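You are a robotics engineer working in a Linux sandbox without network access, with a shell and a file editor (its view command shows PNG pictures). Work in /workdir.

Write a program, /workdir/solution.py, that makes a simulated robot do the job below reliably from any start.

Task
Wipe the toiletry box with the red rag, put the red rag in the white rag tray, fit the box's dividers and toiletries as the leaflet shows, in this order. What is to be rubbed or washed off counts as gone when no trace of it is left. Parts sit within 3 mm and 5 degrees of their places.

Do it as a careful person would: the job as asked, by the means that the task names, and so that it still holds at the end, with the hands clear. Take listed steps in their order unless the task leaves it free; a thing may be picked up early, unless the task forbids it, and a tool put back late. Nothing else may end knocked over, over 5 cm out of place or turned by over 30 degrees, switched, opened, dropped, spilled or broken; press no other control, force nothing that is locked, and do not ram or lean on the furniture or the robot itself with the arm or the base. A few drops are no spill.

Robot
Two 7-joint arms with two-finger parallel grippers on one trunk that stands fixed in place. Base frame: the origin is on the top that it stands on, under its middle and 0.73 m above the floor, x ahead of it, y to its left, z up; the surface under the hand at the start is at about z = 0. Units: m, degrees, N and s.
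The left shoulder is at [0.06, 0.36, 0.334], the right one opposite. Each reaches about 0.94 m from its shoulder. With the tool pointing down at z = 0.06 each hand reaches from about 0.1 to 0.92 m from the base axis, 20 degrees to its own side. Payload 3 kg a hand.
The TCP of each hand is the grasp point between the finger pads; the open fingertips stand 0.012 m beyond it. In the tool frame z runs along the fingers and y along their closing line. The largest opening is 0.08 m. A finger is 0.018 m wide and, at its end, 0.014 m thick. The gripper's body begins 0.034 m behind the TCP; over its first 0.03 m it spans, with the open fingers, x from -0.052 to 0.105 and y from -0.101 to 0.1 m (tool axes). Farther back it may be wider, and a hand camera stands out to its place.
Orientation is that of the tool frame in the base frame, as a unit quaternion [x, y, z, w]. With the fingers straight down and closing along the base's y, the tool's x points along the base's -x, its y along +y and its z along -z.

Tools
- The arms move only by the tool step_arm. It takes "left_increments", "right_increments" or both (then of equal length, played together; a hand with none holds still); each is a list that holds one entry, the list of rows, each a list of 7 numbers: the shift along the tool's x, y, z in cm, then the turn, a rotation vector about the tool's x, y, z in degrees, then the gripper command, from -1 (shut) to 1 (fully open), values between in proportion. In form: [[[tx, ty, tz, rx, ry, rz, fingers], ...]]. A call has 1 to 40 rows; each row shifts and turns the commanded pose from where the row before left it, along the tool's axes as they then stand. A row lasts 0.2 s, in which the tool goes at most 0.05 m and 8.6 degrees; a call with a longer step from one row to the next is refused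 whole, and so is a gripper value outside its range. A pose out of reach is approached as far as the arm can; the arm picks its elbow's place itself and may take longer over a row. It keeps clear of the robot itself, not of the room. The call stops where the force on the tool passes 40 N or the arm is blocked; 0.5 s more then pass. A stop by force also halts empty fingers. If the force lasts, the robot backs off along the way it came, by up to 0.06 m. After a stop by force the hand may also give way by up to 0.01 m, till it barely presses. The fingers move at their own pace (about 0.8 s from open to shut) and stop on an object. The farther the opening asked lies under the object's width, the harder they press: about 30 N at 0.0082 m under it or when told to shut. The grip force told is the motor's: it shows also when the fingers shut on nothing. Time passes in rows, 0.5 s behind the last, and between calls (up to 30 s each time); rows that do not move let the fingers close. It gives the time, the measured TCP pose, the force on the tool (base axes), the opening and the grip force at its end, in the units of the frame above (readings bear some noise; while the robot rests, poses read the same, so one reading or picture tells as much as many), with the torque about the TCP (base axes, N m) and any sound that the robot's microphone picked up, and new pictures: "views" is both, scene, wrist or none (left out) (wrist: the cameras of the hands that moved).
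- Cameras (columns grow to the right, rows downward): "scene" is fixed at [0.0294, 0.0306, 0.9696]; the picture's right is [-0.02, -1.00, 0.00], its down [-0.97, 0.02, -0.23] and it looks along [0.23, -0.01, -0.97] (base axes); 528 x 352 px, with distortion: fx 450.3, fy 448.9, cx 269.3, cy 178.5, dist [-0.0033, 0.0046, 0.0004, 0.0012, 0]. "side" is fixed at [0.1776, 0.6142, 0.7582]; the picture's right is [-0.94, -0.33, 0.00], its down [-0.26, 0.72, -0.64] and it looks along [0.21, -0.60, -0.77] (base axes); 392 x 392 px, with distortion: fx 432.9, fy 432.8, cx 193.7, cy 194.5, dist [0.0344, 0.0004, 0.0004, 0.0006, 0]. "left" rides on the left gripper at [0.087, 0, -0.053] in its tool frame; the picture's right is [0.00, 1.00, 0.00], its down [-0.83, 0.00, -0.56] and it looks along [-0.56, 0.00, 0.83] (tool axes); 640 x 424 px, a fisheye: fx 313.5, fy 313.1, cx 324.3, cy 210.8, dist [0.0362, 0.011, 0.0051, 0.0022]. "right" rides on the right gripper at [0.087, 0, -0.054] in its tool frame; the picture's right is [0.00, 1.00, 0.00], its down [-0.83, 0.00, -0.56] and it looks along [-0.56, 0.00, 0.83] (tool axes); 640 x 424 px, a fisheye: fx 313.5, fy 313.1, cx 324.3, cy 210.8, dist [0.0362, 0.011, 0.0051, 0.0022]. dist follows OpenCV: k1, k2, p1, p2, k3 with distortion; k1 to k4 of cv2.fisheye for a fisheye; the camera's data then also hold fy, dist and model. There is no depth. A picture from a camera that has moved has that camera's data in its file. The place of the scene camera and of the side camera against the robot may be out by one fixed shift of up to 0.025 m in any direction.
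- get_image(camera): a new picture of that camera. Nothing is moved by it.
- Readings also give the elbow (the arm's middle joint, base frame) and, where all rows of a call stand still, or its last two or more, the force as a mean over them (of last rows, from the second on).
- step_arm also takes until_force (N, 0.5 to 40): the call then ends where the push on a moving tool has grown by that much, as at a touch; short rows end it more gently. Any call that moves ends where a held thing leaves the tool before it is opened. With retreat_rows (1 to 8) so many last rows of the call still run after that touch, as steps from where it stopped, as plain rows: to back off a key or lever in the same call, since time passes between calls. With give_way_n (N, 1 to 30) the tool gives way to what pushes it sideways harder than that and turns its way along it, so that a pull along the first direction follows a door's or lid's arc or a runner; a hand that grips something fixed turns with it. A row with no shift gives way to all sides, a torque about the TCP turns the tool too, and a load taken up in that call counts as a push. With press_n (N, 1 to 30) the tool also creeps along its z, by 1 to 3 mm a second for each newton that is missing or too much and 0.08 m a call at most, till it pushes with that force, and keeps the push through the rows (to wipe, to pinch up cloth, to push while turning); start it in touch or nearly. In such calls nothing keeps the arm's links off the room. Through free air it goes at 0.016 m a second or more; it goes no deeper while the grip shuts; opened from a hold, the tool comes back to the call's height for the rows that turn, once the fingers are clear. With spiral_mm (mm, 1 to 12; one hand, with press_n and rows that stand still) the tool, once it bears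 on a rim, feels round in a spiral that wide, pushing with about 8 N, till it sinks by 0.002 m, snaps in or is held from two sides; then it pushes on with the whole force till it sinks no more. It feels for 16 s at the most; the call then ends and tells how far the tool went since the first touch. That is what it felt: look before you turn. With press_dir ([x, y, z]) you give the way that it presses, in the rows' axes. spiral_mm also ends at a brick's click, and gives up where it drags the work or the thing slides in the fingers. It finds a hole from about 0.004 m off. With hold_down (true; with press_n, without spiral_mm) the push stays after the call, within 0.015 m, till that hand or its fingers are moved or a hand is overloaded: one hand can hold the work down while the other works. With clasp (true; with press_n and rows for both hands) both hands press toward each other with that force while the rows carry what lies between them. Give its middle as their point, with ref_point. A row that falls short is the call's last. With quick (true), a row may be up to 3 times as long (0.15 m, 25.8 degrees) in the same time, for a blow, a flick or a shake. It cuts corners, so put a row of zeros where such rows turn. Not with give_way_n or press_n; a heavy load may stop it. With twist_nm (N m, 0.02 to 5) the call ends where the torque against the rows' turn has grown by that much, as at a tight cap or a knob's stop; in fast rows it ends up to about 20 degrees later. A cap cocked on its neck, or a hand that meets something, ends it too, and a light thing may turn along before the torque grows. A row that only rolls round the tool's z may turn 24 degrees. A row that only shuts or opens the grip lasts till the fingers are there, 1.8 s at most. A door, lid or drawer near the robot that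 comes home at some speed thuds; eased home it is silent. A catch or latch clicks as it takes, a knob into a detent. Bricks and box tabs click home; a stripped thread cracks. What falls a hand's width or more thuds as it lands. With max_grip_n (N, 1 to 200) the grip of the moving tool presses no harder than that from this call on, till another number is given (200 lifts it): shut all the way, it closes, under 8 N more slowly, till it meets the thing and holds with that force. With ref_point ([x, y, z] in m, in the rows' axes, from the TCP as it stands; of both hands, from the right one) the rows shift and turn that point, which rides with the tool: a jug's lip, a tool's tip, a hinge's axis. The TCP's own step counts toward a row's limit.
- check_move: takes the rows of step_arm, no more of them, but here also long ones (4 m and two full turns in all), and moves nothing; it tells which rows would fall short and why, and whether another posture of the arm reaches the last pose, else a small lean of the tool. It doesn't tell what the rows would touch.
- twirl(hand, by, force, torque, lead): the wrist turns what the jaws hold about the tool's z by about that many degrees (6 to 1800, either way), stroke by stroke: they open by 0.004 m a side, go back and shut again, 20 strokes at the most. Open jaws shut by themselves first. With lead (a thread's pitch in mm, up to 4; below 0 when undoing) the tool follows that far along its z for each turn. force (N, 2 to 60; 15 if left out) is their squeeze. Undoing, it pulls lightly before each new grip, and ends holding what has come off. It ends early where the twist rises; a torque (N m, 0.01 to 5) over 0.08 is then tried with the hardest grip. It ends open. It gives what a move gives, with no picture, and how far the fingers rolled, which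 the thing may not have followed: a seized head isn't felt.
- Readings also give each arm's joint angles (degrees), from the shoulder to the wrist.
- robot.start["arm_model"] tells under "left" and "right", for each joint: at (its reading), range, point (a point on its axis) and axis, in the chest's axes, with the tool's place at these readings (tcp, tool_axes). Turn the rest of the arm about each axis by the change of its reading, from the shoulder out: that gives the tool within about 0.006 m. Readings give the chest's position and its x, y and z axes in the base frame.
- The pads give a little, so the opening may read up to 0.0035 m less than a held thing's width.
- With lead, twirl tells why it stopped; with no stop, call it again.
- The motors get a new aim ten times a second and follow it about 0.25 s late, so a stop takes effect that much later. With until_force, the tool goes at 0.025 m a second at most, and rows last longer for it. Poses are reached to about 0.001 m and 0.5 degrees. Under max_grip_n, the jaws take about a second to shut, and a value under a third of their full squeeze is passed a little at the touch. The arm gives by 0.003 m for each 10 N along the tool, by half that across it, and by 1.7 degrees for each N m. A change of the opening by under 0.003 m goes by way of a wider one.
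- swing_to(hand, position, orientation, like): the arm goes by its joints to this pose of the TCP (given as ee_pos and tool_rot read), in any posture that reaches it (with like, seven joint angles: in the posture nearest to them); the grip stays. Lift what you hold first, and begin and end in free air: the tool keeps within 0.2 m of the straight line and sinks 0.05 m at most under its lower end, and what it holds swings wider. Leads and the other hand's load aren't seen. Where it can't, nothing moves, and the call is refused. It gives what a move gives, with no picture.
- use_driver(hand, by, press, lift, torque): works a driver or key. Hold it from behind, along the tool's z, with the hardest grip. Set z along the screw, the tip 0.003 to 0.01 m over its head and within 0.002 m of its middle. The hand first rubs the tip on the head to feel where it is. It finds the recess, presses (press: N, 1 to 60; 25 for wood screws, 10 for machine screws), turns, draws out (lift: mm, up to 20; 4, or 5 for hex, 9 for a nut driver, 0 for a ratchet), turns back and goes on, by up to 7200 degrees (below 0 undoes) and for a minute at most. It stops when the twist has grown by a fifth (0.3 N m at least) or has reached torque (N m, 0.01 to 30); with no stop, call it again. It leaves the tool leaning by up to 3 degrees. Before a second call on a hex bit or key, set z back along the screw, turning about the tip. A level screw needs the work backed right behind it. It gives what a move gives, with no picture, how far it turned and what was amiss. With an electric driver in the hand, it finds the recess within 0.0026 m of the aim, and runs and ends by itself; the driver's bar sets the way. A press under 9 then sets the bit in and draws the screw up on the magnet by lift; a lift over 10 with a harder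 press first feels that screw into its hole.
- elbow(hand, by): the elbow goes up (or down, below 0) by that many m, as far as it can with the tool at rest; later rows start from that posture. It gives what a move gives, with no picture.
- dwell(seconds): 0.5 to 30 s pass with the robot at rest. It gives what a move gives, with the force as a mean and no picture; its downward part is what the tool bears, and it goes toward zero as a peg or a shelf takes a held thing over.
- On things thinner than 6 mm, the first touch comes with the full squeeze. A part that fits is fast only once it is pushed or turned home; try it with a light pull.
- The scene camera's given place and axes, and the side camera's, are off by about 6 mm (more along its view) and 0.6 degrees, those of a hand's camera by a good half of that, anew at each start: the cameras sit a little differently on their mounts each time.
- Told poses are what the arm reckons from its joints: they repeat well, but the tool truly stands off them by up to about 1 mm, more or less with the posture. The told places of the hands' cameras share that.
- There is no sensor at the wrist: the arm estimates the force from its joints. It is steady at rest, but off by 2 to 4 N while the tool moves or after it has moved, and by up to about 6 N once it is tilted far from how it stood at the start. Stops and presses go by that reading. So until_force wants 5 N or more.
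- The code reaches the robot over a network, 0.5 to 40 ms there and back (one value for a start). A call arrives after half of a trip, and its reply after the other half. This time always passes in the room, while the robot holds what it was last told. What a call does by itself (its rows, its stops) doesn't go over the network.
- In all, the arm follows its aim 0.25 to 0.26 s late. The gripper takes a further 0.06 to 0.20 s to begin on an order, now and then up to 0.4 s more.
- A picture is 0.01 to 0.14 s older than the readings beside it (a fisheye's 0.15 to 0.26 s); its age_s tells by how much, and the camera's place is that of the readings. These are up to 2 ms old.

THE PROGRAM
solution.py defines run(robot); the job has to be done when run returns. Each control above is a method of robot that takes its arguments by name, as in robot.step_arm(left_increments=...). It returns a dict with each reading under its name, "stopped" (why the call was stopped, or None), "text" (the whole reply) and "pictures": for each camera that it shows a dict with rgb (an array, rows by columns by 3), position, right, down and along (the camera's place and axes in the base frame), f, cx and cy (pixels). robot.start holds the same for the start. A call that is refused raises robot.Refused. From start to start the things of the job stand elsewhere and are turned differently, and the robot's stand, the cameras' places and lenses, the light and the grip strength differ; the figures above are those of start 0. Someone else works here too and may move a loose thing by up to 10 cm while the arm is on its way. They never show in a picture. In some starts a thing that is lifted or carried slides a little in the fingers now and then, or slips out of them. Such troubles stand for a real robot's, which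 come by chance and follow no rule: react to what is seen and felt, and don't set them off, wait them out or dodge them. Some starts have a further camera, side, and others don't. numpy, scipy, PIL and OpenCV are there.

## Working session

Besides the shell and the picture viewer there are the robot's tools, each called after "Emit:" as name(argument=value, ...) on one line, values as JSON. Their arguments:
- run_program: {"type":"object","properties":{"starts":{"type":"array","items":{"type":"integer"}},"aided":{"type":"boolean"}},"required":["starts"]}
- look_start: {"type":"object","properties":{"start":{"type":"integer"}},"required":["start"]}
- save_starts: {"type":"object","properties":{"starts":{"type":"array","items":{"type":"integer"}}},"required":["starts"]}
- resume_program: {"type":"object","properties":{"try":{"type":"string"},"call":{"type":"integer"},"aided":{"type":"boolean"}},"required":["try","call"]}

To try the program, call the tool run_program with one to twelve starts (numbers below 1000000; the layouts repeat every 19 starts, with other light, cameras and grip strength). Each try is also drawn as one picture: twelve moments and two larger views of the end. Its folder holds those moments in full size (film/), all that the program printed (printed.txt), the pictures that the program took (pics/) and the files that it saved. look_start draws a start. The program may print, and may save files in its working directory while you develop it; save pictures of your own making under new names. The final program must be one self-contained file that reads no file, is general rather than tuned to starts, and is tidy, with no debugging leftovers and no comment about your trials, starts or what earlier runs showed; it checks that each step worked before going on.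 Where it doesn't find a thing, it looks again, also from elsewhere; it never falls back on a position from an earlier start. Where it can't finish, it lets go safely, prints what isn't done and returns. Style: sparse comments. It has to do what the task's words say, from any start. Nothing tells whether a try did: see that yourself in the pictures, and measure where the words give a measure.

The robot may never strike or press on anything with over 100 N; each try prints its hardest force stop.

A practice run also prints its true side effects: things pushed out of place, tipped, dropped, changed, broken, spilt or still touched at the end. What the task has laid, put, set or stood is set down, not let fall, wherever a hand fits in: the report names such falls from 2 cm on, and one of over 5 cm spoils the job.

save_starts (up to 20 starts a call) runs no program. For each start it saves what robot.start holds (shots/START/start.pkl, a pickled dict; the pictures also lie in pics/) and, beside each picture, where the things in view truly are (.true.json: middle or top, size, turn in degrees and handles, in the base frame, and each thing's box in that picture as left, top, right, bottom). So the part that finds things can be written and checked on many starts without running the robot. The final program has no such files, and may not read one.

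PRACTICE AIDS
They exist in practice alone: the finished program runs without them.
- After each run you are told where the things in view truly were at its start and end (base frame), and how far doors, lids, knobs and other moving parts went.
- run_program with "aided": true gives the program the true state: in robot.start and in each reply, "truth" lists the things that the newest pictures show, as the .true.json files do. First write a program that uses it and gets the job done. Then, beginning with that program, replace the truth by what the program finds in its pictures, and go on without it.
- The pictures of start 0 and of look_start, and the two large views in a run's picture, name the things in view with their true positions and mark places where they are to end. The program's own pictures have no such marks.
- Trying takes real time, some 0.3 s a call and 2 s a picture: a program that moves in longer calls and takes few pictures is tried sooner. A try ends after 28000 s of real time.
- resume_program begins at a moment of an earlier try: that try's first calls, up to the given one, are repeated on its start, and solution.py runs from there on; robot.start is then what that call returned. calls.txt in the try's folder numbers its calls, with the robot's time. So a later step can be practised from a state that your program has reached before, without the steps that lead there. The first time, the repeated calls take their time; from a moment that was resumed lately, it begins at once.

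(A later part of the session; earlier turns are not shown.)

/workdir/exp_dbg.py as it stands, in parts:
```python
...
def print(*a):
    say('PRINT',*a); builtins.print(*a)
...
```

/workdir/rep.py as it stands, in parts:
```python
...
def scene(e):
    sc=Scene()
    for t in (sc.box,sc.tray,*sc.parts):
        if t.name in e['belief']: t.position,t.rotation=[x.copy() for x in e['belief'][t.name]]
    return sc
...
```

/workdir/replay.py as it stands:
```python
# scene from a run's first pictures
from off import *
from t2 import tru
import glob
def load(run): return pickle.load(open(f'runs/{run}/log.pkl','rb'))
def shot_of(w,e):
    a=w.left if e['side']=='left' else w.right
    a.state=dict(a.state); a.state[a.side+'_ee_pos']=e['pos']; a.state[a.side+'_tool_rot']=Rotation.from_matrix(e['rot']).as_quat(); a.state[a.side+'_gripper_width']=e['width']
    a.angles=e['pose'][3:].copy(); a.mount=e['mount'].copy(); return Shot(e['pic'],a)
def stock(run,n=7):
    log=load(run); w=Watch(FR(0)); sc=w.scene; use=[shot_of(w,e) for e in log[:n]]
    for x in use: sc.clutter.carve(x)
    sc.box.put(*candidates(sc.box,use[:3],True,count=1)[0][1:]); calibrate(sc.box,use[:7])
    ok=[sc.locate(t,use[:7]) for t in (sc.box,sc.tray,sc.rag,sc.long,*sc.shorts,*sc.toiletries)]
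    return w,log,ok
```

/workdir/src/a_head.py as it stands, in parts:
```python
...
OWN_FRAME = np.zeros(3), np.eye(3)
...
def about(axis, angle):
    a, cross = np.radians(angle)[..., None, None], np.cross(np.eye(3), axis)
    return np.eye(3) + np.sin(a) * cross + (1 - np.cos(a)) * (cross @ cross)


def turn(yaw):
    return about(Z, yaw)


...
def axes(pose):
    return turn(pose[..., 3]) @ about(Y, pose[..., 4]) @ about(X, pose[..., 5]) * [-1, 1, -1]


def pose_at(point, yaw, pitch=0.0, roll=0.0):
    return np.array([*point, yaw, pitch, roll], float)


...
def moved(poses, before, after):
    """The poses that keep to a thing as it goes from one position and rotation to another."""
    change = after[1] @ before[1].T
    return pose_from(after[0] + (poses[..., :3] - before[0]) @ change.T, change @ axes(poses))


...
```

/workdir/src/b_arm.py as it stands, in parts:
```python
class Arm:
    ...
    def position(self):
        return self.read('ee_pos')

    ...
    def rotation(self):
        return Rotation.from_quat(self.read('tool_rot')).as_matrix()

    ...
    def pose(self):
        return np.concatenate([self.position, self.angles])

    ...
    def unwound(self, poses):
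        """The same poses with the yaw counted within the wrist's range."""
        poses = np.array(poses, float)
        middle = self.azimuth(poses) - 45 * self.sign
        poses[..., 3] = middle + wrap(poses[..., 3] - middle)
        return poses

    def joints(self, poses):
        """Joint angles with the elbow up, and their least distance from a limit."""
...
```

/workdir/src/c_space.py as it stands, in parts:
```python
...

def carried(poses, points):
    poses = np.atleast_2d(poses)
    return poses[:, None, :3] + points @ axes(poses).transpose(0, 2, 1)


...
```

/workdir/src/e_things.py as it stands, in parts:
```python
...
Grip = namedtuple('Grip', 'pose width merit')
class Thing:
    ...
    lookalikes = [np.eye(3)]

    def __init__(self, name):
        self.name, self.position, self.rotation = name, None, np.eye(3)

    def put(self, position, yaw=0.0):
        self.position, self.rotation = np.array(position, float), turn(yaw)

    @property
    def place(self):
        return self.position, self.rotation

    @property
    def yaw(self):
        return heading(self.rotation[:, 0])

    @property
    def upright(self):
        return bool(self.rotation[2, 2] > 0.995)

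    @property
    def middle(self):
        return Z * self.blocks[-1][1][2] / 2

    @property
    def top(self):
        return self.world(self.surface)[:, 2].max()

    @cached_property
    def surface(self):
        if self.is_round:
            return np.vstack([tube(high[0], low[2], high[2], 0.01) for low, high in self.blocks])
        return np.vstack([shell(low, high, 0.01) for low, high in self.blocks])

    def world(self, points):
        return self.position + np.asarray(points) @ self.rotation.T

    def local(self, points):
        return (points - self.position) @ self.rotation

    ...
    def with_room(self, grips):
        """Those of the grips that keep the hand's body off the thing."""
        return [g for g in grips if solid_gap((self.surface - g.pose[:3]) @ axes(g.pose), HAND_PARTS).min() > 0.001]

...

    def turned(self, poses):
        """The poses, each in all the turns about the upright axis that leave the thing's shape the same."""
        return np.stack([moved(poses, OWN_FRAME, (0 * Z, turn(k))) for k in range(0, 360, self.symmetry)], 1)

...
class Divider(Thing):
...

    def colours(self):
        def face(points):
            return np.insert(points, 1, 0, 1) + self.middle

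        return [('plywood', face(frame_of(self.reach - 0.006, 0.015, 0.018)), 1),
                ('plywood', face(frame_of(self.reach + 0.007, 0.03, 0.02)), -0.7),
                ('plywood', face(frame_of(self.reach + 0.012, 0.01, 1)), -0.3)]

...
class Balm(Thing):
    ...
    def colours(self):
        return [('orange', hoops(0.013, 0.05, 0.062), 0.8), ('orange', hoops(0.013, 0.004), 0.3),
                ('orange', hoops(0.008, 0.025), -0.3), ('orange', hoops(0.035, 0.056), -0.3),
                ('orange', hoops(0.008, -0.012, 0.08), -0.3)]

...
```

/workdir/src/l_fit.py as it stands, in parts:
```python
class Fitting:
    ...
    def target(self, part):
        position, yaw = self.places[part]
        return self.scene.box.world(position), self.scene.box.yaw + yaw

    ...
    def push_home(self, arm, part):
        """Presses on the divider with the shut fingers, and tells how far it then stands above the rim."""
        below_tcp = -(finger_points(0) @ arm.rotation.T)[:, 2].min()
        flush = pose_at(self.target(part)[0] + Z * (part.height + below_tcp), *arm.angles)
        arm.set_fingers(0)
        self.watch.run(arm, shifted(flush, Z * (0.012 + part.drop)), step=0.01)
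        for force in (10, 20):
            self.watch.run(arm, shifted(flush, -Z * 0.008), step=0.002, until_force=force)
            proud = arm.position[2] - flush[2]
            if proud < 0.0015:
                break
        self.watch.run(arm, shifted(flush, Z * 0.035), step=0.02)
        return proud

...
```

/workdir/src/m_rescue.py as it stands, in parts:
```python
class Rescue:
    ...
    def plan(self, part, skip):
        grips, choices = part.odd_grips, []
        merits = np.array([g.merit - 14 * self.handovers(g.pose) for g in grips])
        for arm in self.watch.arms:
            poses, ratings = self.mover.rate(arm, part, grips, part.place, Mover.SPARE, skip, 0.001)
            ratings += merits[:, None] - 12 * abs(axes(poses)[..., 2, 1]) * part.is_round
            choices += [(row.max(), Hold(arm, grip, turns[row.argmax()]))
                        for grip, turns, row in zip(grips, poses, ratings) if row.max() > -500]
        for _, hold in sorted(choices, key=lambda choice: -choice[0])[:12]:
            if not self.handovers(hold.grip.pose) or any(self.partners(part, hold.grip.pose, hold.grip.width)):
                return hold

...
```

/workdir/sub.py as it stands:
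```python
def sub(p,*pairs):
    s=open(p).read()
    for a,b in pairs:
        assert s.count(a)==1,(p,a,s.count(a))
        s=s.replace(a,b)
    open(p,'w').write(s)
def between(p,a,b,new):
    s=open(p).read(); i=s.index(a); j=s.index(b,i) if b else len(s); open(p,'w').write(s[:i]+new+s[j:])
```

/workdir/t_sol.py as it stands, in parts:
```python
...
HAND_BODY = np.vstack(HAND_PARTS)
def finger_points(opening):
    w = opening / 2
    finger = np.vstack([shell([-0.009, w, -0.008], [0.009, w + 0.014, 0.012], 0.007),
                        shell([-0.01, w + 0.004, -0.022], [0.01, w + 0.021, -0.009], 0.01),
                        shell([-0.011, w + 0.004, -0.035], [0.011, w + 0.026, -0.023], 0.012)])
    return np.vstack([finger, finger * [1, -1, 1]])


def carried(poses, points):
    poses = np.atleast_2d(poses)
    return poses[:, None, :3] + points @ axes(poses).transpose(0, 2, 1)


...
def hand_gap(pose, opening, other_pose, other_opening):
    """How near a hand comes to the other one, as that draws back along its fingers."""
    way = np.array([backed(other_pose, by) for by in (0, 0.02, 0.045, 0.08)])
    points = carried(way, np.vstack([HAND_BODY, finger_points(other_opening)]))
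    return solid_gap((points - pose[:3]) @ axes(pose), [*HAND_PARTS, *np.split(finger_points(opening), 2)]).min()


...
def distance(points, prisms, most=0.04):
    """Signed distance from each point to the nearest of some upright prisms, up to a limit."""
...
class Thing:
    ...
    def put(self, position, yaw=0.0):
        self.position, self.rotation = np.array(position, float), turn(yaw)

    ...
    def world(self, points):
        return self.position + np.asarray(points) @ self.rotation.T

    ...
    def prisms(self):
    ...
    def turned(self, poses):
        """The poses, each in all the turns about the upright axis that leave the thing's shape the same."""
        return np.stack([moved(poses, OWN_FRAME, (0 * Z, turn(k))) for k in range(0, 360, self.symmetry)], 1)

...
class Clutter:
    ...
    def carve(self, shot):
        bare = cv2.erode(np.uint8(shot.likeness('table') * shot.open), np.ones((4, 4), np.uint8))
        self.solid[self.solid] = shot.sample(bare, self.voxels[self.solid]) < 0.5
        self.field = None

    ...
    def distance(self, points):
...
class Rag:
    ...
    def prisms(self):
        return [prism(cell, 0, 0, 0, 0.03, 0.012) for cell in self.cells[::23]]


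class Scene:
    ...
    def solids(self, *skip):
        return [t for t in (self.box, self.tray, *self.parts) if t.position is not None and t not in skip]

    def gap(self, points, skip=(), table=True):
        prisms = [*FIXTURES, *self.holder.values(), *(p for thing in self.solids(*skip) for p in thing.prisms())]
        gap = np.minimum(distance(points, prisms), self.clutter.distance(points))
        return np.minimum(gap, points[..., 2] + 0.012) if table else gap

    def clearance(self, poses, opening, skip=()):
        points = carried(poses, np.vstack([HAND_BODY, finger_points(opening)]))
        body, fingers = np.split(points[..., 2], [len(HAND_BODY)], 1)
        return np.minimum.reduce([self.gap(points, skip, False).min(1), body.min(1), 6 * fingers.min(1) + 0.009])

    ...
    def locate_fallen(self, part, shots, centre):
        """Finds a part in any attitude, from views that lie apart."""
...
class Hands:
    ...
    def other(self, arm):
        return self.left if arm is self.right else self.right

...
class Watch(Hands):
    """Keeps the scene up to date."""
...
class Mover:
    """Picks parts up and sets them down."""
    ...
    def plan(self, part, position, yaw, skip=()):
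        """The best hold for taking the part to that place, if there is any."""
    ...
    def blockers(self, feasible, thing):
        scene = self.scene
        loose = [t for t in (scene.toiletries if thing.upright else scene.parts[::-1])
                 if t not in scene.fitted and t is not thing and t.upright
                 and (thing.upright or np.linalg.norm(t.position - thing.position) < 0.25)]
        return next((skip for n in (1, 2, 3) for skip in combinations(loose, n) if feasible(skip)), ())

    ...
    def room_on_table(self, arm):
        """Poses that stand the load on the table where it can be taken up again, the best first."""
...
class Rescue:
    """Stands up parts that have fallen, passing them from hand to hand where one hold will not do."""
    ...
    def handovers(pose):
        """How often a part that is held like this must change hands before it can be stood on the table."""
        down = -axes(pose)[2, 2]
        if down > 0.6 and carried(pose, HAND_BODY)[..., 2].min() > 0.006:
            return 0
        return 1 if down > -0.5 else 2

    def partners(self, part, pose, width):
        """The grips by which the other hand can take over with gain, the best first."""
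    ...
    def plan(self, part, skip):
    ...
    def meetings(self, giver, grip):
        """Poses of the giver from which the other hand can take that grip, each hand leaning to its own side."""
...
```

```bash
cd /workdir; cat > t12.py <<'E'
from replay import *
def setpose(a,pose):
    a.state=dict(a.state); a.state[a.side+'_ee_pos']=pose[:3].copy(); a.state[a.side+'_tool_rot']=Rotation.from_matrix(axes(pose)).as_quat(); a.angles=pose[3:].copy()
def setw(a,wd): a.state=dict(a.state); a.state[a.side+'_gripper_width']=wd
def goto(a,pose):
    if a.load:
        p,r=(a.load.position-a.position)@a.rotation,a.rotation.T@a.load.rotation
    setpose(a,pose)
    if a.load: a.load.position,a.load.rotation=a.position+a.rotation@p,a.rotation@r
def emulate(w,part,verbose=True):
    m=Mover(w); R=Rescue(w,m); t=time.time()
    for a in w.arms: a.load=None; setpose(a,w.PARK[a.side])
    hold=R.plan(part,())
    if not hold: print('  NO PLAN %.1fs'%(time.time()-t)); return False
    a=hold.arm; print('  plan %.1fs'%(time.time()-t),a.side,'grip',hold.grip.pose.round(3),hold.grip.width,'hand',hold.pose.round(3),'handovers',R.handovers(hold.grip.pose))
    setpose(a,hold.pose); a.load=part; setw(a,hold.grip.width)
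    while R.handovers(held:=moved(a.pose,part.place,OWN_FRAME)):
        t=time.time(); done=False
        for g in islice(R.partners(part,held,a.width),0,12,2):
            ms=R.meetings(a,g)
            if ms:
                goto(a,a.unwound(ms[0])); b=w.other(a); setpose(b,b.unwound(moved(g.pose,OWN_FRAME,part.place))); setw(b,g.width)
                print('  meet %.1fs'%(time.time()-t),'giver',a.pose.round(2),'taker',b.pose.round(2),'grip',g.pose.round(3),g.width,'gap %.3f'%hand_gap(a.pose,a.width+.02,b.pose,g.width+.02))
                a.load,b.load=None,part; a=b; done=True; break
        if not done: print('  NO MEETING %.1fs'%(time.time()-t)); return False
    t=time.time(); ps=m.room_on_table(a); print('  room %.1fs'%(time.time()-t),len(ps),ps[0].round(2) if len(ps) else ''); a.load=None
    return len(ps)>0
if __name__=='__main__':
  for run,name,i in (('021_start19','long divider',28),('021_start24','lotion bottle',42)):
    w,log,ok=stock(run); sc=w.scene
    for e in log[7:]: sc.clutter.carve(shot_of(w,e))
    shots=[shot_of(w,e) for e in log[i:i+3]]
    for t in (sc.box,*sc.parts):
        if t.name in log[i]['belief']: t.position,t.rotation=log[i]['belief'][t.name]
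    sc.rag.cells=sc.rag.cells-sc.rag.position+sc.tray.position
    part=[p for p in sc.parts if p.name==name][0]; part.foot=0; c=log[i]['pos']*[1,1,0]
    part.position=c
    t=time.time(); print(sc.locate_fallen(part,shots,c),part.world(part.middle),np.degrees(np.arccos(part.rotation[2,2])),time.time()-t)
    pickle.dump(sc,open(f'v/{run}.pkl','wb'))
    emulate(w,part)
E
time python3 t12.py
```

```text
True [ 0.27  -0.243  0.011] 110.19052805288013 2.484257698059082
  NO PLAN 0.3s
True [ 0.537 -0.212  0.021] 93.31915735546517 2.233870506286621
  plan 0.9s left grip [   0.       0.       0.052    0.    -110.       0.   ] 0.038 hand [  0.535  -0.211   0.021 -28.71  -16.669  -2.063] handovers 1
  meet 0.9s giver [   0.39   -0.02    0.3  -106.71  -52.38   13.38] taker [  0.39  -0.06   0.32  11.07 -14.58  52.15] grip [ 0.     0.     0.104 45.    10.     0.   ] 0.022 gap 0.019
  room 1.9s 10 [  0.48  -0.12   0.1  -30.    10.    -0.  ]
real	0m28.907s
user	0m30.409s
sys	0m1.289s
```

```bash
cd /workdir; python3 t11.py 2>&1 | cut -c1-400
```

```text
[(np.float64(0.84), array([ 0.264, -0.235,  0.026])), (np.float64(0.74), array([ 0.257, -0.219,  0.072])), (np.float64(0.71), array([ 0.289, -0.234,  0.046])), (np.float64(0.68), array([ 0.297, -0.225,  0.078])), (np.float64(0.65), array([ 0.277, -0.218,  0.094]))] 2.0218918323516846
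True [ 0.27  -0.243  0.011] 110.19052805288013 1.9746837615966797 [{'name': 'long divider', 'centre': [0.271, -0.242, 0.008], 'size': [0.211, 0.006, 0.044], 'yaw': -7.0, 'tilt': 104, 'foot_top_z': [0.0, 0.017]}]
[(np.float64(0.8671875), 111), (np.float64(0.8067226890756303), 96), (np.float64(0.7109375), 91)]
[(np.float64(1.17), array([ 0.537, -0.207,  0.038])), (np.float64(1.1), array([ 0.529, -0.2  ,  0.061])), (np.float64(1.04), array([ 0.509, -0.194,  0.038])), (np.float64(0.94), array([ 0.505, -0.191,  0.066])), (np.float64(0.91), array([ 0.519, -0.194,  0.101]))] 1.9893758296966553
True [ 0.537 -0.212  0.021] 93.31915735546517 2.304065465927124 [{'name': 'lotion bottle', 'centre': [0.535, -0.21, 0.019], 'size': [0.038, 0.038, 0.11], 'yaw': 61.0, 'tilt': 90, 'foot_top_z': [-0.007, 0.045]}]
[(np.float64(0.5307692307692308), 69), (np.float64(0.6564885496183206), 86), (np.float64(0.4), 52)]
```

View /workdir/v/m.png

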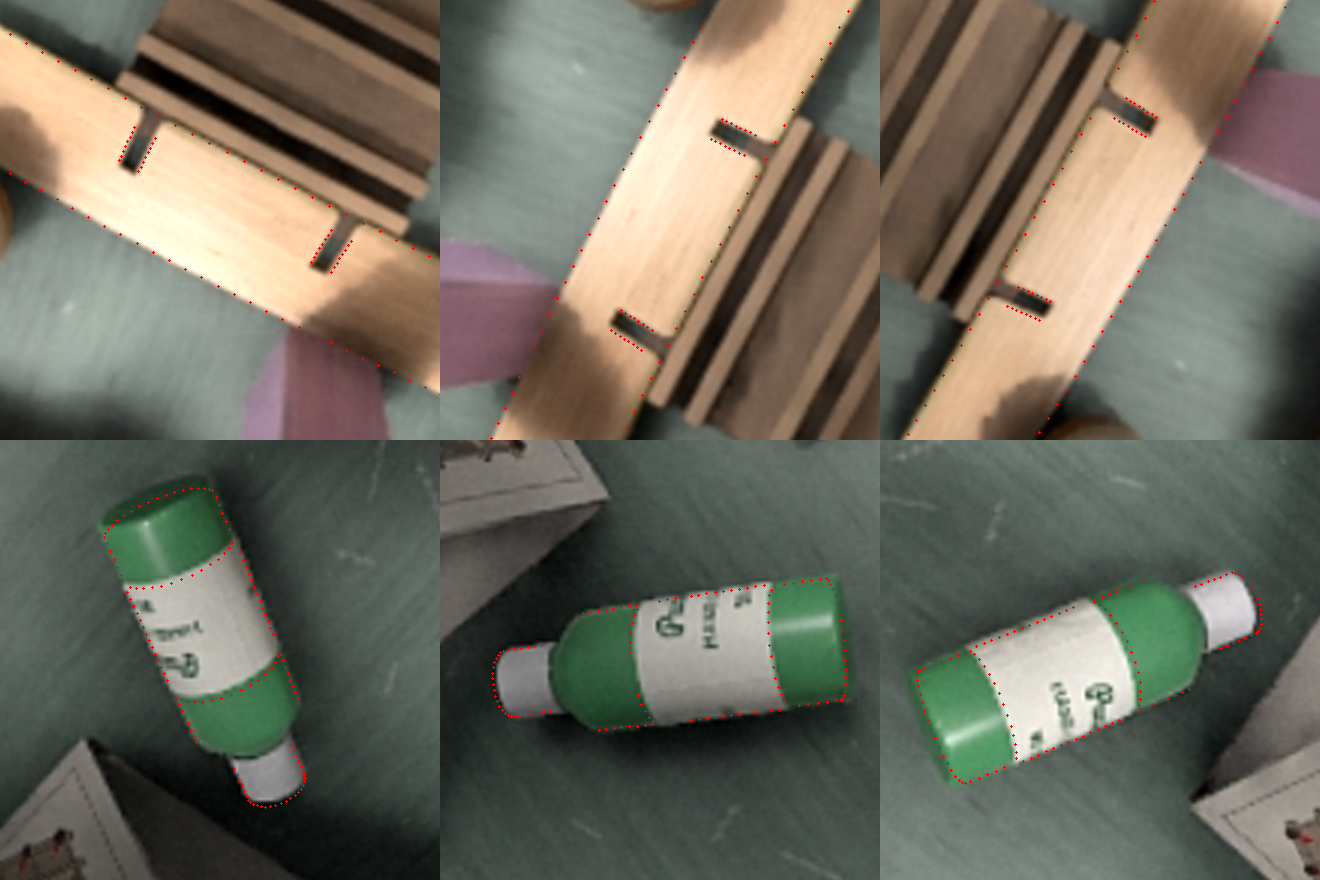

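```bash
cd /workdir; cat > t13.py <<'E'
from t12 import *
sc=pickle.load(open('v/021_start19.pkl','rb')); w=Watch(FR(0)); w.scene=sc; m=Mover(w); R=Rescue(w,m); part=sc.long
for p in sc.parts: print(p.name,p.position,p.yaw)
t=time.time(); b=m.blockers(partial(R.plan,part),part); print([x.name for x in b],time.time()-t)
for x in b: x.put(x.position+[0,0,-1])
emulate(w,part)
E
time python3 t13.py
```

```text
first short divider [0.262 0.01  0.007] -81.7784068328391
second short divider [ 0.194 -0.     0.006] 98.22159316716093
long divider [ 0.272 -0.223  0.018] 173.30785878008618
balm pot [ 0.183 -0.282  0.001] 0.0
lotion bottle [ 0.407 -0.052 -0.001] 0.0
toner bottle [ 0.317 -0.286 -0.   ] 85.94746067080267
[] 3.9534754753112793
  NO PLAN 0.2s
real	0m4.466s
user	0m4.600s
sys	0m0.061s
```

```bash
cd /workdir; cat > t13.py <<'E'
from t12 import *
sc=pickle.load(open('v/021_start19.pkl','rb')); w=Watch(FR(0)); w.scene=sc; m=Mover(w); R=Rescue(w,m); part=sc.long
print(sc.holder, part.rotation)
skip=sc.toiletries
for a in w.arms:
  G=[g for g in part.odd_grips if g.width>.01]
  poses=a.unwound(moved(part.turned(np.array([g.pose for g in G])),OWN_FRAME,part.place))
  for g,P in zip(G,poses):
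    for p in P:
        if axes(p)[2,2]<-.28:
            pts=carried(p,np.vstack([HAND_BODY,finger_points(.062)]))[0]
            print(a.side,g.pose.round(4),p.round(3),'margin %.0f'%a.joints(p)[1][0],'clr %.4f'%sc.clearance(p[None],.062,[part,*skip])[0],'gap %.4f clutter %.4f low %.4f'%(sc.gap(pts,[part,*skip],False).min(),sc.clutter.distance(pts).min(),pts[:,2].min())) if abs(g.pose[0])>.06 and g.merit>-10 and a.side=='left' else 0
E
time python3 t13.py | head -50
```

```text
{<t_sol.Divider object at 0x7f33aa23cd70>: (np.float64(0.27502277129994024), np.float64(-0.2081983440354144), np.float64(172.9860578651781), 0.05, 0.022, 0.02, 0.0), <t_sol.Divider object at 0x7f33aa973610>: (np.float64(0.2846510597093947), np.float64(-0.12901067576513778), np.float64(173.00963838845718), 0.05, 0.022, 0.02, 0.0), <t_sol.Divider object at 0x7f33aa973750>: (np.float64(0.2798070130099816), np.float64(-0.16871530398218587), np.float64(172.912359162112), 0.05, 0.022, 0.02, 0.0)} [[-0.993  0.042 -0.109]
 [ 0.117  0.343 -0.932]
 [-0.001 -0.939 -0.345]]
left [-0.095 -0.004  0.022  0.     0.    90.   ] [   0.364   -0.255    0.014 -186.692    0.085  -20.191] margin 28 clr -0.0651 gap -0.0151 clutter -0.0151 low -0.0123
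left [-0.095 -0.009  0.022  0.     0.    90.   ] [   0.363   -0.257    0.02  -186.692    0.085  -20.191] margin 28 clr -0.0341 gap -0.0148 clutter -0.0148 low -0.0072
left [-0.095 -0.011  0.022  0.     0.    90.   ] [   0.363   -0.258    0.021 -186.692    0.085  -20.191] margin 28 clr -0.0229 gap -0.0147 clutter -0.0147 low -0.0053
left [-0.095 -0.012  0.022 20.     0.    90.   ] [   0.363   -0.258    0.022 -193.856   18.808  -21.384] margin 23 clr -0.0333 gap -0.0162 clutter -0.0162 low -0.0070
left [ -0.095  -0.012   0.022 -20.      0.     90.   ] [   0.363   -0.258    0.022 -179.536  -18.64   -21.361] margin 3 clr -0.0332 gap -0.0149 clutter -0.0149 low -0.0070
left [ -0.095   0.004   0.022   0.      0.    -90.   ] [ 0.176 -0.233  0.014 -6.692 -0.085 20.191] margin -5 clr -0.0668 gap -0.0186 clutter 0.0008 low -0.0126
left [ -0.095   0.009   0.022   0.      0.    -90.   ] [ 0.176 -0.235  0.019 -6.692 -0.085 20.191] margin -5 clr -0.0358 gap -0.0185 clutter 0.0010 low -0.0075
left [ -0.095   0.011   0.022   0.      0.    -90.   ] [ 0.176 -0.236  0.021 -6.692 -0.085 20.191] margin -5 clr -0.0245 gap -0.0185 clutter 0.0004 low -0.0056
left [ -0.095   0.012   0.022  20.      0.    -90.   ] [  0.176  -0.236   0.022 -13.856 -18.808  21.384] margin -10 clr -0.0625 gap -0.0625 clutter 0.0243 low -0.0073
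left [ -0.095   0.012   0.022 -20.      0.    -90.   ] [ 0.176 -0.236  0.022  0.464 18.64  21.361] margin 1 clr -0.0349 gap -0.0155 clutter -0.0155 low -0.0073
left [-0.071 -0.004  0.022  0.     0.    90.   ] [   0.34    -0.253    0.014 -186.692    0.085  -20.191] margin 27 clr -0.0653 gap -0.0042 clutter -0.0042 low -0.0124
left [-0.071 -0.009  0.022  0.     0.    90.   ] [   0.34    -0.255    0.02  -186.692    0.085  -20.191] margin 27 clr -0.0343 gap -0.0045 clutter -0.0045 low -0.0072
left [-0.071 -0.011  0.022  0.     0.    90.   ] [   0.34    -0.255    0.021 -186.692    0.085  -20.191] margin 26 clr -0.0231 gap -0.0041 clutter -0.0041 low -0.0053
left [-0.071 -0.012  0.022 20.     0.    90.   ] [   0.34    -0.255    0.022 -193.856   18.808  -21.384] margin 19 clr -0.0335 gap -0.0159 clutter -0.0159 low -0.0071
left [ -0.071  -0.012   0.022 -20.      0.     90.   ] [   0.34    -0.255    0.022 -179.536  -18.64   -21.361] margin 14 clr -0.0334 gap -0.0142 clutter -0.0142 low -0.0071
left [ -0.071   0.004   0.022   0.      0.    -90.   ] [ 0.199 -0.236  0.014 -6.692 -0.085 20.191] margin -1 clr -0.0666 gap -0.0094 clutter -0.0094 low -0.0126
left [ -0.071   0.009   0.022   0.      0.    -90.   ] [ 0.199 -0.238  0.019 -6.692 -0.085 20.191] margin -1 clr -0.0356 gap -0.0113 clutter -0.0113 low -0.0074
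left [ -0.071   0.011   0.022   0.      0.    -90.   ] [ 0.199 -0.239  0.021 -6.692 -0.085 20.191] margin -1 clr -0.0243 gap -0.0119 clutter -0.0119 low -0.0056
left [ -0.071   0.012   0.022  20.      0.    -90.   ] [  0.199  -0.239   0.022 -13.856 -18.808  21.384] margin -7 clr -0.0532 gap -0.0532 clutter 0.0079 low -0.0073
left [ -0.071   0.012   0.022 -20.      0.    -90.   ] [ 0.199 -0.239  0.022  0.464 18.64  21.361] margin 5 clr -0.0346 gap -0.0175 clutter -0.0175 low -0.0073
left [ 0.071 -0.004  0.022  0.     0.    90.   ] [   0.199   -0.236    0.014 -186.692    0.085  -20.191] margin -1 clr -0.0666 gap -0.0094 clutter -0.0094 low -0.0126
left [ 0.071 -0.009  0.022  0.     0.    90.   ] [   0.199   -0.238    0.019 -186.692    0.085  -20.191] margin -1 clr -0.0356 gap -0.0113 clutter -0.0113 low -0.0074
left [ 0.071 -0.011  0.022  0.     0.    90.   ] [   0.199   -0.239    0.021 -186.692    0.085  -20.191] margin -1 clr -0.0243 gap -0.0119 clutter -0.0119 low -0.0056
left [ 0.071 -0.012  0.022 20.     0.    90.   ] [   0.199   -0.239    0.022 -193.856   18.808  -21.384] margin -7 clr -0.0532 gap -0.0532 clutter 0.0079 low -0.0073
left [  0.071  -0.012   0.022 -20.      0.     90.   ] [   0.199   -0.239    0.022 -179.536  -18.64   -21.361] margin 5 clr -0.0346 gap -0.0175 clutter -0.0175 low -0.0073
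left [  0.071   0.004   0.022   0.      0.    -90.   ] [ 0.34  -0.253  0.014 -6.692 -0.085 20.191] margin 27 clr -0.0653 gap -0.0042 clutter -0.0042 low -0.0124
left [  0.071   0.009   0.022   0.      0.    -90.   ] [ 0.34  -0.255  0.02  -6.692 -0.085 20.191] margin 27 clr -0.0343 gap -0.0045 clutter -0.0045 low -0.0072
left [  0.071   0.011   0.022   0.      0.    -90.   ] [ 0.34  -0.255  0.021 -6.692 -0.085 20.191] margin 27 clr -0.0231 gap -0.0041 clutter -0.0041 low -0.0053
left [  0.071   0.012   0.022  20.      0.    -90.   ] [  0.34   -0.255   0.022 -13.856 -18.808  21.384] margin 19 clr -0.0335 gap -0.0159 clutter -0.0159 low -0.0071
left [  0.071   0.012   0.022 -20.      0.    -90.   ] [ 0.34  -0.255  0.022  0.464 18.64  21.361] margin 14 clr -0.0334 gap -0.0142 clutter -0.0142 low -0.0071
left [ 0.095 -0.004  0.022  0.     0.    90.   ] [   0.176   -0.233    0.014 -186.692    0.085  -20.191] margin -5 clr -0.0668 gap -0.0186 clutter 0.0008 low -0.0126
left [ 0.095 -0.009  0.022  0.     0.    90.   ] [   0.176   -0.235    0.019 -186.692    0.085  -20.191] margin -5 clr -0.0358 gap -0.0185 clutter 0.0010 low -0.0075
left [ 0.095 -0.011  0.022  0.     0.    90.   ] [   0.176   -0.236    0.021 -186.692    0.085  -20.191] margin -5 clr -0.0245 gap -0.0185 clutter 0.0004 low -0.0056
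left [ 0.095 -0.012  0.022 20.     0.    90.   ] [   0.176   -0.236    0.022 -193.856   18.808  -21.384] margin -10 clr -0.0625 gap -0.0625 clutter 0.0243 low -0.0073
left [  0.095  -0.012   0.022 -20.      0.     90.   ] [   0.176   -0.236    0.022 -179.536  -18.64   -21.361] margin 1 clr -0.0349 gap -0.0155 clutter -0.0155 low -0.0073
left [  0.095   0.004   0.022   0.      0.    -90.   ] [ 0.364 -0.255  0.014 -6.692 -0.085 20.191] margin 28 clr -0.0651 gap -0.0151 clutter -0.0151 low -0.0123
left [  0.095   0.009   0.022   0.      0.    -90.   ] [ 0.363 -0.257  0.02  -6.692 -0.085 20.191] margin 28 clr -0.0341 gap -0.0148 clutter -0.0148 low -0.0072
left [  0.095   0.011   0.022   0.      0.    -90.   ] [ 0.363 -0.258  0.021 -6.692 -0.085 20.191] margin 28 clr -0.0229 gap -0.0147 clutter -0.0147 low -0.0053
left [  0.095   0.012   0.022  20.      0.    -90.   ] [  0.363  -0.258   0.022 -13.856 -18.808  21.384] margin 23 clr -0.0333 gap -0.0162 clutter -0.0162 low -0.0070
left [  0.095   0.012   0.022 -20.      0.    -90.   ] [ 0.363 -0.258  0.022  0.464 18.64  21.361] margin 3 clr -0.0332 gap -0.0149 clutter -0.0149 low -0.0070
real	0m1.064s
user	0m1.212s
sys	0m0.055s
```

```bash
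cd /workdir; df -h . | tail -1; du -sh runs; python3 - <<'E'
from sub import *
between('src/e_things.py',"""    @cached_property
    def odd_grips(self):
        grips = []
        for x in np.linspace(-1, 1, 9)""","    def colours(self):\n        def face",'''    @property
    def stations(self):
        return np.linspace(-1, 1, 9) * (self.reach - 0.011)

    @cached_property
    def odd_grips(self):
        grips = [Grip(pose_at([x, 0, height], 0, pitch), self.width, -150 * abs(x))
                 for x, height, pitch in product(self.stations, (0.012, 0.032), (0, 25, -25, 45, 135, 180, 205))]
        grips += [Grip(pose_at([x, side * 0.004, self.HEIGHT / 2], 0, 0, -90 * side), self.HEIGHT, 0)
                  for x, side in product(self.stations, (-1, 1))]
        return self.with_room(grips)

    def fallen_grips(self):
        """If it lies fairly flat, it can be taken by its long edges with the very fingertips."""
        grips = []
        for x in self.stations if abs(self.rotation[2, 1]) > 0.8 else []:
            section = self.world([[x, y, z] for y in (-self.HALF, self.HALF) for z in (0, self.HEIGHT)])
            for twist, pitch, under in product((0, 180), (0, 20, -20), (0.005, -0.0007)):
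                pose = pose_at(section.mean(0), self.yaw + twist, pitch)
                pose[2] = section[:, 2].min() - under + tip_depth(pose)
                grips.append(Grip(moved(pose, self.place, OWN_FRAME), self.HEIGHT, 400 * under - 0.3 * abs(pitch)))
        return self.odd_grips + self.with_room(grips)

''')
sub('src/e_things.py',("""    def turned(self, poses):""","""    def fallen_grips(self):
        return self.odd_grips

    def turned(self, poses):"""))
sub('src/c_space.py',("""def carried(poses, points):""","""def tip_depth(pose):
    return -(finger_points(0) @ axes(pose)[2]).min()


def carried(poses, points):"""))
sub('src/l_fit.py',("""        below_tcp = -(finger_points(0) @ arm.rotation.T)[:, 2].min()
        flush = pose_at(self.target(part)[0] + Z * (part.height + below_tcp), *arm.angles)""",
"""        flush = pose_at(self.target(part)[0] + Z * (part.height + tip_depth(arm.pose)), *arm.angles)"""))
sub('src/m_rescue.py',("grips, choices = part.odd_grips, []","grips, choices = part.fallen_grips(), []"))
E
cat > t13.py <<'E'
from t12 import *
sc=pickle.load(open('v/021_start19.pkl','rb')); w=Watch(FR(0)); w.scene=sc; m=Mover(w); R=Rescue(w,m); part=sc.long
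for p in sc.parts: p.__dict__.pop('odd_grips',None)
t=time.time(); b=m.blockers(partial(R.plan,part),part); print([x.name for x in b],time.time()-t)
for x in b: x.put(x.position+[0,0,-1])
emulate(w,part)
for p in sc.parts:
  for rot in (about(X,90),about(X,-90),about(X,180)):
    for yaw in (0,70,140,210,290):
        keep=p.place; p.rotation=turn(yaw)@rot; p.position=np.array([.42,-.07,0])-p.rotation@p.middle; p.position[2]-=p.world(p.surface)[:,2].min()
        others=[(q,q.position) for q in sc.parts if q is not p]
        for q,_ in others: q.position=None
        print(p.name,yaw,rot[2]); emulate(w,p); p.position,p.rotation=keep
        for q,x in others: q.position=x
        if rot[2,2]<-.5 and yaw>0: break
    if p is sc.shorts[1] or (not isinstance(p,Divider) and rot[2,1]>.5 and 0): break
E
time python3 t13.py > v/o.txt; head -c 14000 v/o.txt
```

```text
/dev/vda        252G  4.3G   77G   6% /
2.7G	runs
['balm pot'] 1.063507080078125
  plan 0.3s left grip [   0.071   -0.002    0.021  179.921   -0.029 -110.191] 0.044 hand [ 0.2   -0.235  0.013 -6.692 -0.    -0.   ] handovers 1
  meet 0.3s giver [  0.36  -0.03   0.3  -16.26 -21.14 -51.04] taker [ 0.42 -0.05  0.32  5.26 -7.21 53.76] grip [  0.      0.      0.032 180.     25.      0.   ] 0.006 gap 0.021
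  room 1.1s 10 [  0.24   0.24   0.03 -60.    25.     0.  ]
first short divider 0 [0. 1. 0.]
  plan 0.5s left grip [ -0.027   0.01    0.022  -0.      0.    -90.   ] 0.044 hand [ 0.393 -0.07   0.013  0.     0.     0.   ] handovers 1
  meet 0.4s giver [  0.3   -0.03   0.31 -17.4    1.67 -48.34] taker [  0.34  -0.05   0.31 180.   -20.   -45.  ] grip [  0.027  -0.      0.032 180.    -25.      0.   ] 0.006 gap 0.016Traceback (most recent call last):
  File "/workdir/t13.py", line 13, in <module>
    print(p.name,yaw,rot[2]); emulate(w,p); p.position,p.rotation=keep
                              ~~~~~~~^^^^^
  File "/workdir/t12.py", line 26, in emulate
    t=time.time(); ps=m.room_on_table(a); print('  room %.1fs'%(time.time()-t),len(ps),ps[0].round(2) if len(ps) else ''); a.load=None
                      ~~~~~~~~~~~~~~~^^^
  File "/workdir/t_sol.py", line 1832, in room_on_table
    fallen = [p for other in scene.parts if other is not part and not other.upright for p in other.prisms()]
                                                                                             ~~~~~~~~~~~~^^
  File "/workdir/t_sol.py", line 547, in prisms
    centre, (a, b), yaw = cv2.minAreaRect(np.float32(self.world(self.surface)[:, :2]))
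                                                     ~~~~~~~~~~^^^^^^^^^^^^^^
  File "/workdir/t_sol.py", line 540, in world
    return self.position + np.asarray(points) @ self.rotation.T
           ~~~~~~~~~~~~~~^~~~~~~~~~~~~~~~~~~~~~~~~~~~~~~~~~~~~~
TypeError: unsupported operand type(s) for +: 'NoneType' and 'float'

real	0m4.257s
user	0m4.149s
sys	0m0.127s
```

```bash
cd /workdir; python3 - <<'E'
from sub import *
sub('src/k_move.py',("fallen = [p for other in scene.parts if other is not part and not other.upright for p in other.prisms()]","fallen = [p for other in scene.solids(part) if not other.upright for p in other.prisms()]"))
sub('t13.py',("for p in sc.parts:\n  for rot","for p in sc.parts[1:]:\n  for rot"),("    if p is sc.shorts[1] or (not isinstance(p,Divider) and rot[2,1]>.5 and 0): break\n","\n"),("(about(X,90),about(X,-90),about(X,180))","(about(X,90),about(X,180))"))
E
time python3 t13.py > v/o.txt; grep -v "^  room.* 10 " v/o.txt | sed 's/  */ /g' | cut -c1-170 | head -c 14000
```

```text
['balm pot'] 1.0317554473876953
 plan 0.3s left grip [ 0.071 -0.002 0.021 179.921 -0.029 -110.191] 0.044 hand [ 0.2 -0.235 0.013 -6.692 -0. -0. ] handovers 1
 meet 0.3s giver [ 0.36 -0.03 0.3 -16.26 -21.14 -51.04] taker [ 0.42 -0.05 0.32 5.26 -7.21 53.76] grip [ 0. 0. 0.032 180. 25. 0. ] 0.006 gap 0.021
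second short divider 0 [0. 1. 0.]
 plan 0.4s left grip [ -0.027 0.01 0.022 -0. 0. -90. ] 0.044 hand [ 0.393 -0.07 0.013 0. 0. 0. ] handovers 1
 meet 0.4s giver [ 0.3 -0.03 0.31 -17.4 1.67 -48.34] taker [ 0.34 -0.05 0.31 180. -20. -45. ] grip [ 0.027 -0. 0.032 180. -25. 0. ] 0.006 gap 0.016
second short divider 70 [0. 1. 0.]
 plan 0.3s left grip [ -0.055 0.012 0.022 -160. -0. 90. ] 0.044 hand [ 0.401 -0.121 0.015 -110. 20. -0. ] handovers 1
 meet 0.3s giver [ 0.29 -0.03 0.32 -170.22 -1.6 52.06] taker [ 0.35 -0.05 0.3 10.83 33.2 42.74] grip [ 0. 0. 0.032 -0. 25. 0. ] 0.006 gap 0.014
second short divider 140 [0. 1. 0.]
 plan 0.4s left grip [ 0.027 0.01 0.022 180. 0. 90. ] 0.044 hand [ 0.399 -0.052 0.013 -40. -0. 0. ] handovers 1
 meet 0.4s giver [ 0.34 0.05 0.29 -158.26 -36.21 34.56] taker [ 0.3 0.03 0.33 0. 20. 45. ] grip [ -0.027 0. 0.032 -0. -25. 0. ] 0.006 gap 0.016
second short divider 210 [0. 1. 0.]
 plan 0.5s left grip [ 0. 0.01 0.022 -180. -0. 90. ] 0.044 hand [ 0.42 -0.07 0.013 30. 0. 0. ] handovers 1
 meet 0.6s giver [ 0.34 0.05 0.29 -158.26 -36.21 34.56] taker [ 0.3 0.03 0.33 0. 20. 45. ] grip [ -0.055 0. 0.032 -0. -25. 0. ] 0.006 gap 0.016
second short divider 290 [0. 1. 0.]
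 NO PLAN 0.2s
second short divider 0 [ 0. 0. -1.]
 plan 1.4s left grip [ 0.014 0. 0.012 0. 205. 0. ] 0.006 hand [ 0.406 -0.07 0.032 0. 25. -0. ] handovers 2
 meet 0.3s giver [ 0.46 0.05 0.24 -90. -65. 0. ] taker [ 0.46 0.03 0.28 -90. 65. 0. ] grip [ 0.027 -0. 0.032 180. -25. 0. ] 0.006 gap 0.020
second short divider 70 [ 0. 0. -1.]
 plan 0.1s left grip [ -0.055 0. 0.012 0. 205. 0. ] 0.006 hand [ 0.401 -0.121 0.032 -110. 25. 0. ] handovers 2
 meet 0.3s giver [ 0.4 -0.03 0.29 -53.74 -58.39 -40.74] taker [ 0.38 -0.05 0.23 53.74 -58.39 40.74] grip [ 0. 0. 0.032 180. 25. 0. ] 0.006 gap 0.018
long divider 0 [0. 1. 0.]
 plan 0.4s left grip [ -0.024 0.01 0.022 -0. 0. -90. ] 0.044 hand [ 0.396 -0.07 0.013 0. 0. 0. ] handovers 1
 meet 0.5s giver [ 0.29 -0.02 0.31 -17.4 1.67 -48.34] taker [ 0.35 -0.06 0.31 180. -20. -45. ] grip [ 0.047 -0. 0.032 180. -25. 0. ] 0.006 gap 0.018
long divider 70 [0. 1. 0.]
 plan 0.3s left grip [ -0.095 0.01 0.022 -180. -0. 90. ] 0.044 hand [ 0.388 -0.159 0.013 -110. 0. 0. ] handovers 1
 meet 0.3s giver [ 0.28 -0.03 0.33 -180. -20. 45. ] taker [ 0.36 -0.05 0.29 180. -20. -45. ] grip [ 0. 0. 0.032 180. 0. 0. ] 0.006 gap 0.020
long divider 140 [0. 1. 0.]
 plan 0.4s left grip [ 0.024 0.01 0.022 180. 0. 90. ] 0.044 hand [ 0.402 -0.055 0.013 -40. -0. 0. ] handovers 1
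 meet 0.5s giver [ 0.34 0.06 0.29 -158.26 -36.21 34.56] taker [ 0.3 0.02 0.33 0. 20. 45. ] grip [ -0.047 0. 0.032 -0. -25. 0. ] 0.006 gap 0.018
long divider 210 [0. 1. 0.]
 plan 0.5s left grip [ 0. 0.01 0.022 -180. -0. 90. ] 0.044 hand [ 0.42 -0.07 0.013 30. 0. 0. ] handovers 1
 meet 0.6s giver [ 0.34 0.06 0.29 -158.26 -36.21 34.56] taker [ 0.3 0.02 0.33 0. 20. 45. ] grip [ -0.071 0. 0.032 -0. -25. 0. ] 0.006 gap 0.018
long divider 290 [0. 1. 0.]
 NO PLAN 0.2s
long divider 0 [ 0. 0. -1.]
 plan 0.3s left grip [ 0. 0. 0.012 0. 180. 0. ] 0.006 hand [ 0.42 -0.07 0.032 0. -0. -0. ] handovers 2
 meet 0.5s giver [ 0.28 -0.04 0.33 0. 20. -45. ] taker [ 0.36 -0.04 0.29 180. -20. -45. ] grip [ 0.094 0.004 0.022 180. 0. 90. ] 0.044 gap 0.016
 meet 0.3s giver [ 0.28 0.04 0.33 0. 20. 45. ] taker [ 0.36 0.04 0.29 -180. -20. 45. ] grip [ 0. 0. 0.012 -0. 0. 0. ] 0.006 gap 0.016
long divider 70 [ 0. 0. -1.]
 plan 0.1s left grip [ -0.047 0. 0.012 0. 205. 0. ] 0.006 hand [ 0.404 -0.114 0.032 -110. 25. 0. ] handovers 2
 meet 0.3s giver [ 0.4 -0.03 0.28 -53.74 -58.39 -40.74] taker [ 0.38 -0.05 0.24 53.74 -58.39 40.74] grip [ 0. 0. 0.032 180. 25. 0. ] 0.006 gap 0.020
balm pot 0 [0. 1. 0.]
 NO PLAN 5.6s
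balm pot 70 [0. 1. 0.]
 plan 2.1s left grip [ 0. 0. 0.023 0. -90. 0. ] 0.046 hand [ 0.41 -0.066 0.023 -20. 0. -0. ] handovers 1
 meet 0.3s giver [ 0.32 -0.03 0.25 -73.99 -37.16 -25.41] taker [ 0.32 -0.05 0.27 73.99 -37.16 25.41] grip [ 0. 0. 0.06 90. 10. 0. ] 0.046 gap 0.013
balm pot 140 [0. 1. 0.]
 plan 0.8s left grip [ 0. 0. 0.014 0. 90. 0. ] 0.046 hand [ 0.407 -0.085 0.023 -130. 0. 0. ] handovers 1
 meet 0.7s giver [ 0.46 0.05 0.24 90. 61. 0. ] taker [ 0.46 0.03 0.28 -90. 61. 0. ] grip [ 0. 0. 0.06 -90. 32. 0. ] 0.046 gap 0.015
balm pot 210 [0. 1. 0.]
 NO PLAN 9.7s
balm pot 290 [0. 1. 0.]
 plan 4.6s left grip [ 0. 0. 0.023 0. 90. 0. ] 0.046 hand [ 0.43 -0.066 0.023 20. 0. 0. ] handovers 1
 meet 1.1s giver [ 0.46 -0.03 0.24 90. 55. -0. ] taker [ 0.46 -0.05 0.28 90. -55. 0. ] grip [ 0. 0. 0.064 90. -20. 0. ] 0.046 gap 0.015
balm pot 0 [ 0. 0. -1.]
 plan 2.4s left grip [ 0. 0. 0.023 0. -180. 0. ] 0.046 hand [ 0.42 -0.07 0.045 30. 0. 0. ] handovers 2
 NO MEETING 1.2s
balm pot 70 [ 0. 0. -1.]
 plan 2.4s left grip [ 0. 0. 0.023 0. -180. 0. ] 0.046 hand [ 0.42 -0.07 0.045 10. 0. 0. ] handovers 2
 NO MEETING 1.2s
lotion bottle 0 [0. 1. 0.]
 NO PLAN 0.3s
lotion bottle 70 [0. 1. 0.]
 plan 0.9s left grip [ 0. 0. 0.065 0. -90. 0. ] 0.038 hand [ 0.43 -0.073 0.019 -20. 0. -0. ] handovers 1
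 meet 0.9s giver [ 0.32 -0.03 0.25 -73.99 -37.16 -25.41] taker [ 0.32 -0.05 0.27 73.99 -37.16 25.41] grip [ 0. 0. 0.104 90. 10. 0. ] 0.022 gap 0.014
lotion bottle 140 [0. 1. 0.]
 plan 0.5s left grip [ 0. 0. 0.027 0. 90. 0. ] 0.038 hand [ 0.402 -0.092 0.019 -130. 0. 0. ] handovers 1
 meet 0.5s giver [ 0.46 0.05 0.24 90. 61. 0. ] taker [ 0.46 0.03 0.28 -90. 61. 0. ] grip [ 0. 0. 0.078 -90. 32. 0. ] 0.038 gap 0.019
lotion bottle 210 [0. 1. 0.]
 NO PLAN 1.0s
lotion bottle 290 [0. 1. 0.]
 plan 1.0s left grip [ 0. 0. 0.052 0. 90. 0. ] 0.038 hand [ 0.422 -0.069 0.019 20. 0. 0. ] handovers 1
 meet 1.0s giver [ 0.46 0.05 0.24 90. 61. 0. ] taker [ 0.46 0.03 0.28 -90. 61. -0. ] grip [ 0. 0. 0.104 -90. 32. 0. ] 0.022 gap 0.020
lotion bottle 0 [ 0. 0. -1.]
 plan 0.3s left grip [ 0. 0. 0.027 0. -110. 0. ] 0.038 hand [ 0.42 -0.07 0.083 -120. 70. -0. ] handovers 1
 meet 0.3s giver [ 0.39 -0.02 0.3 -97.98 -50.36 6.16] taker [ 0.39 -0.06 0.32 49.29 -42.74 30.29] grip [ 0. 0. 0.078 90. 10. 0. ] 0.038 gap 0.019
lotion bottle 70 [ 0. 0. -1.]
 plan 0.3s left grip [ 0. 0. 0.027 0. -110. 0. ] 0.038 hand [ 0.42 -0.07 0.083 -140. 70. 0. ] handovers 1
 meet 0.6s giver [ 0.39 -0.02 0.3 -97.98 -50.36 6.16] taker [ 0.39 -0.06 0.32 49.29 -42.74 30.29] grip [ 0. 0. 0.078 180. 10. 0. ] 0.038 gap 0.019
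toner bottle 0 [0. 1. 0.]
 NO PLAN 0.1s
toner bottle 70 [0. 1. 0.]
 plan 0.3s left grip [ 0. 0. 0.073 0. -90. 0. ] 0.035 hand [ 0.424 -0.071 0.018 -20. 0. -0. ] handovers 1
 meet 0.4s giver [ 0.31 -0.02 0.25 -73.99 -37.16 -25.41] taker [ 0.33 -0.06 0.27 73.99 -37.16 25.41] grip [ 0. 0. 0.12 90. 10. 0. ] 0.021 gap 0.022
toner bottle 140 [0. 1. 0.]
 plan 0.1s left grip [ 0. 0. 0.044 0. 90. 0. ] 0.035 hand [ 0.404 -0.089 0.018 -130. 0. 0. ] handovers 1
 meet 0.3s giver [ 0.46 0.06 0.23 90. 55. 0. ] taker [ 0.46 0.02 0.29 -90. 55. -0. ] grip [ 0. 0. 0.106 -90. 20. 0. ] 0.035 gap 0.021
toner bottle 210 [0. 1. 0.]
 NO PLAN 0.1s
toner bottle 290 [0. 1. 0.]
 plan 0.5s left grip [ 0. 0. 0.073 0. 90. 0. ] 0.035 hand [ 0.416 -0.071 0.018 20. 0. 0. ] handovers 1
 meet 0.7s giver [ 0.46 0.05 0.24 90. 61. 0. ] taker [ 0.46 0.03 0.28 -90. 61. -0. ] grip [ 0. 0. 0.12 -90. 32. 0. ] 0.021 gap 0.015
toner bottle 0 [ 0. 0. -1.]
 plan 0.1s right grip [ 0. 0. 0.014 0. -110. 0. ] 0.035 hand [ 0.42 -0.07 0.124 90. 70. 0. ] handovers 1
 meet 0.3s giver [ 0.34 -0.06 0.29 143.61 -47.47 -30.33] taker [ 0.3 -0.02 0.33 -9.42 7.92 -53.91] grip [ 0. 0. 0.088 -0. 48. 0. ] 0.035 gap 0.027
toner bottle 70 [ 0. 0. -1.]
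 plan 0.2s right grip [ 0. 0. 0.044 0. -110. 0. ] 0.035 hand [ 0.42 -0.07 0.094 160. 70. -0. ] handovers 1
 meet 0.3s giver [ 0.4 -0.07 0.29 108.05 -53.47 -14.67] taker [ 0.38 -0.01 0.33 -2.08 -2.96 -54.79] grip [ 0. 0. 0.106 -0. 10. 0. ] 0.035 gap 0.024
real	1m40.108s
user	1m37.739s
sys	0m1.261s
```

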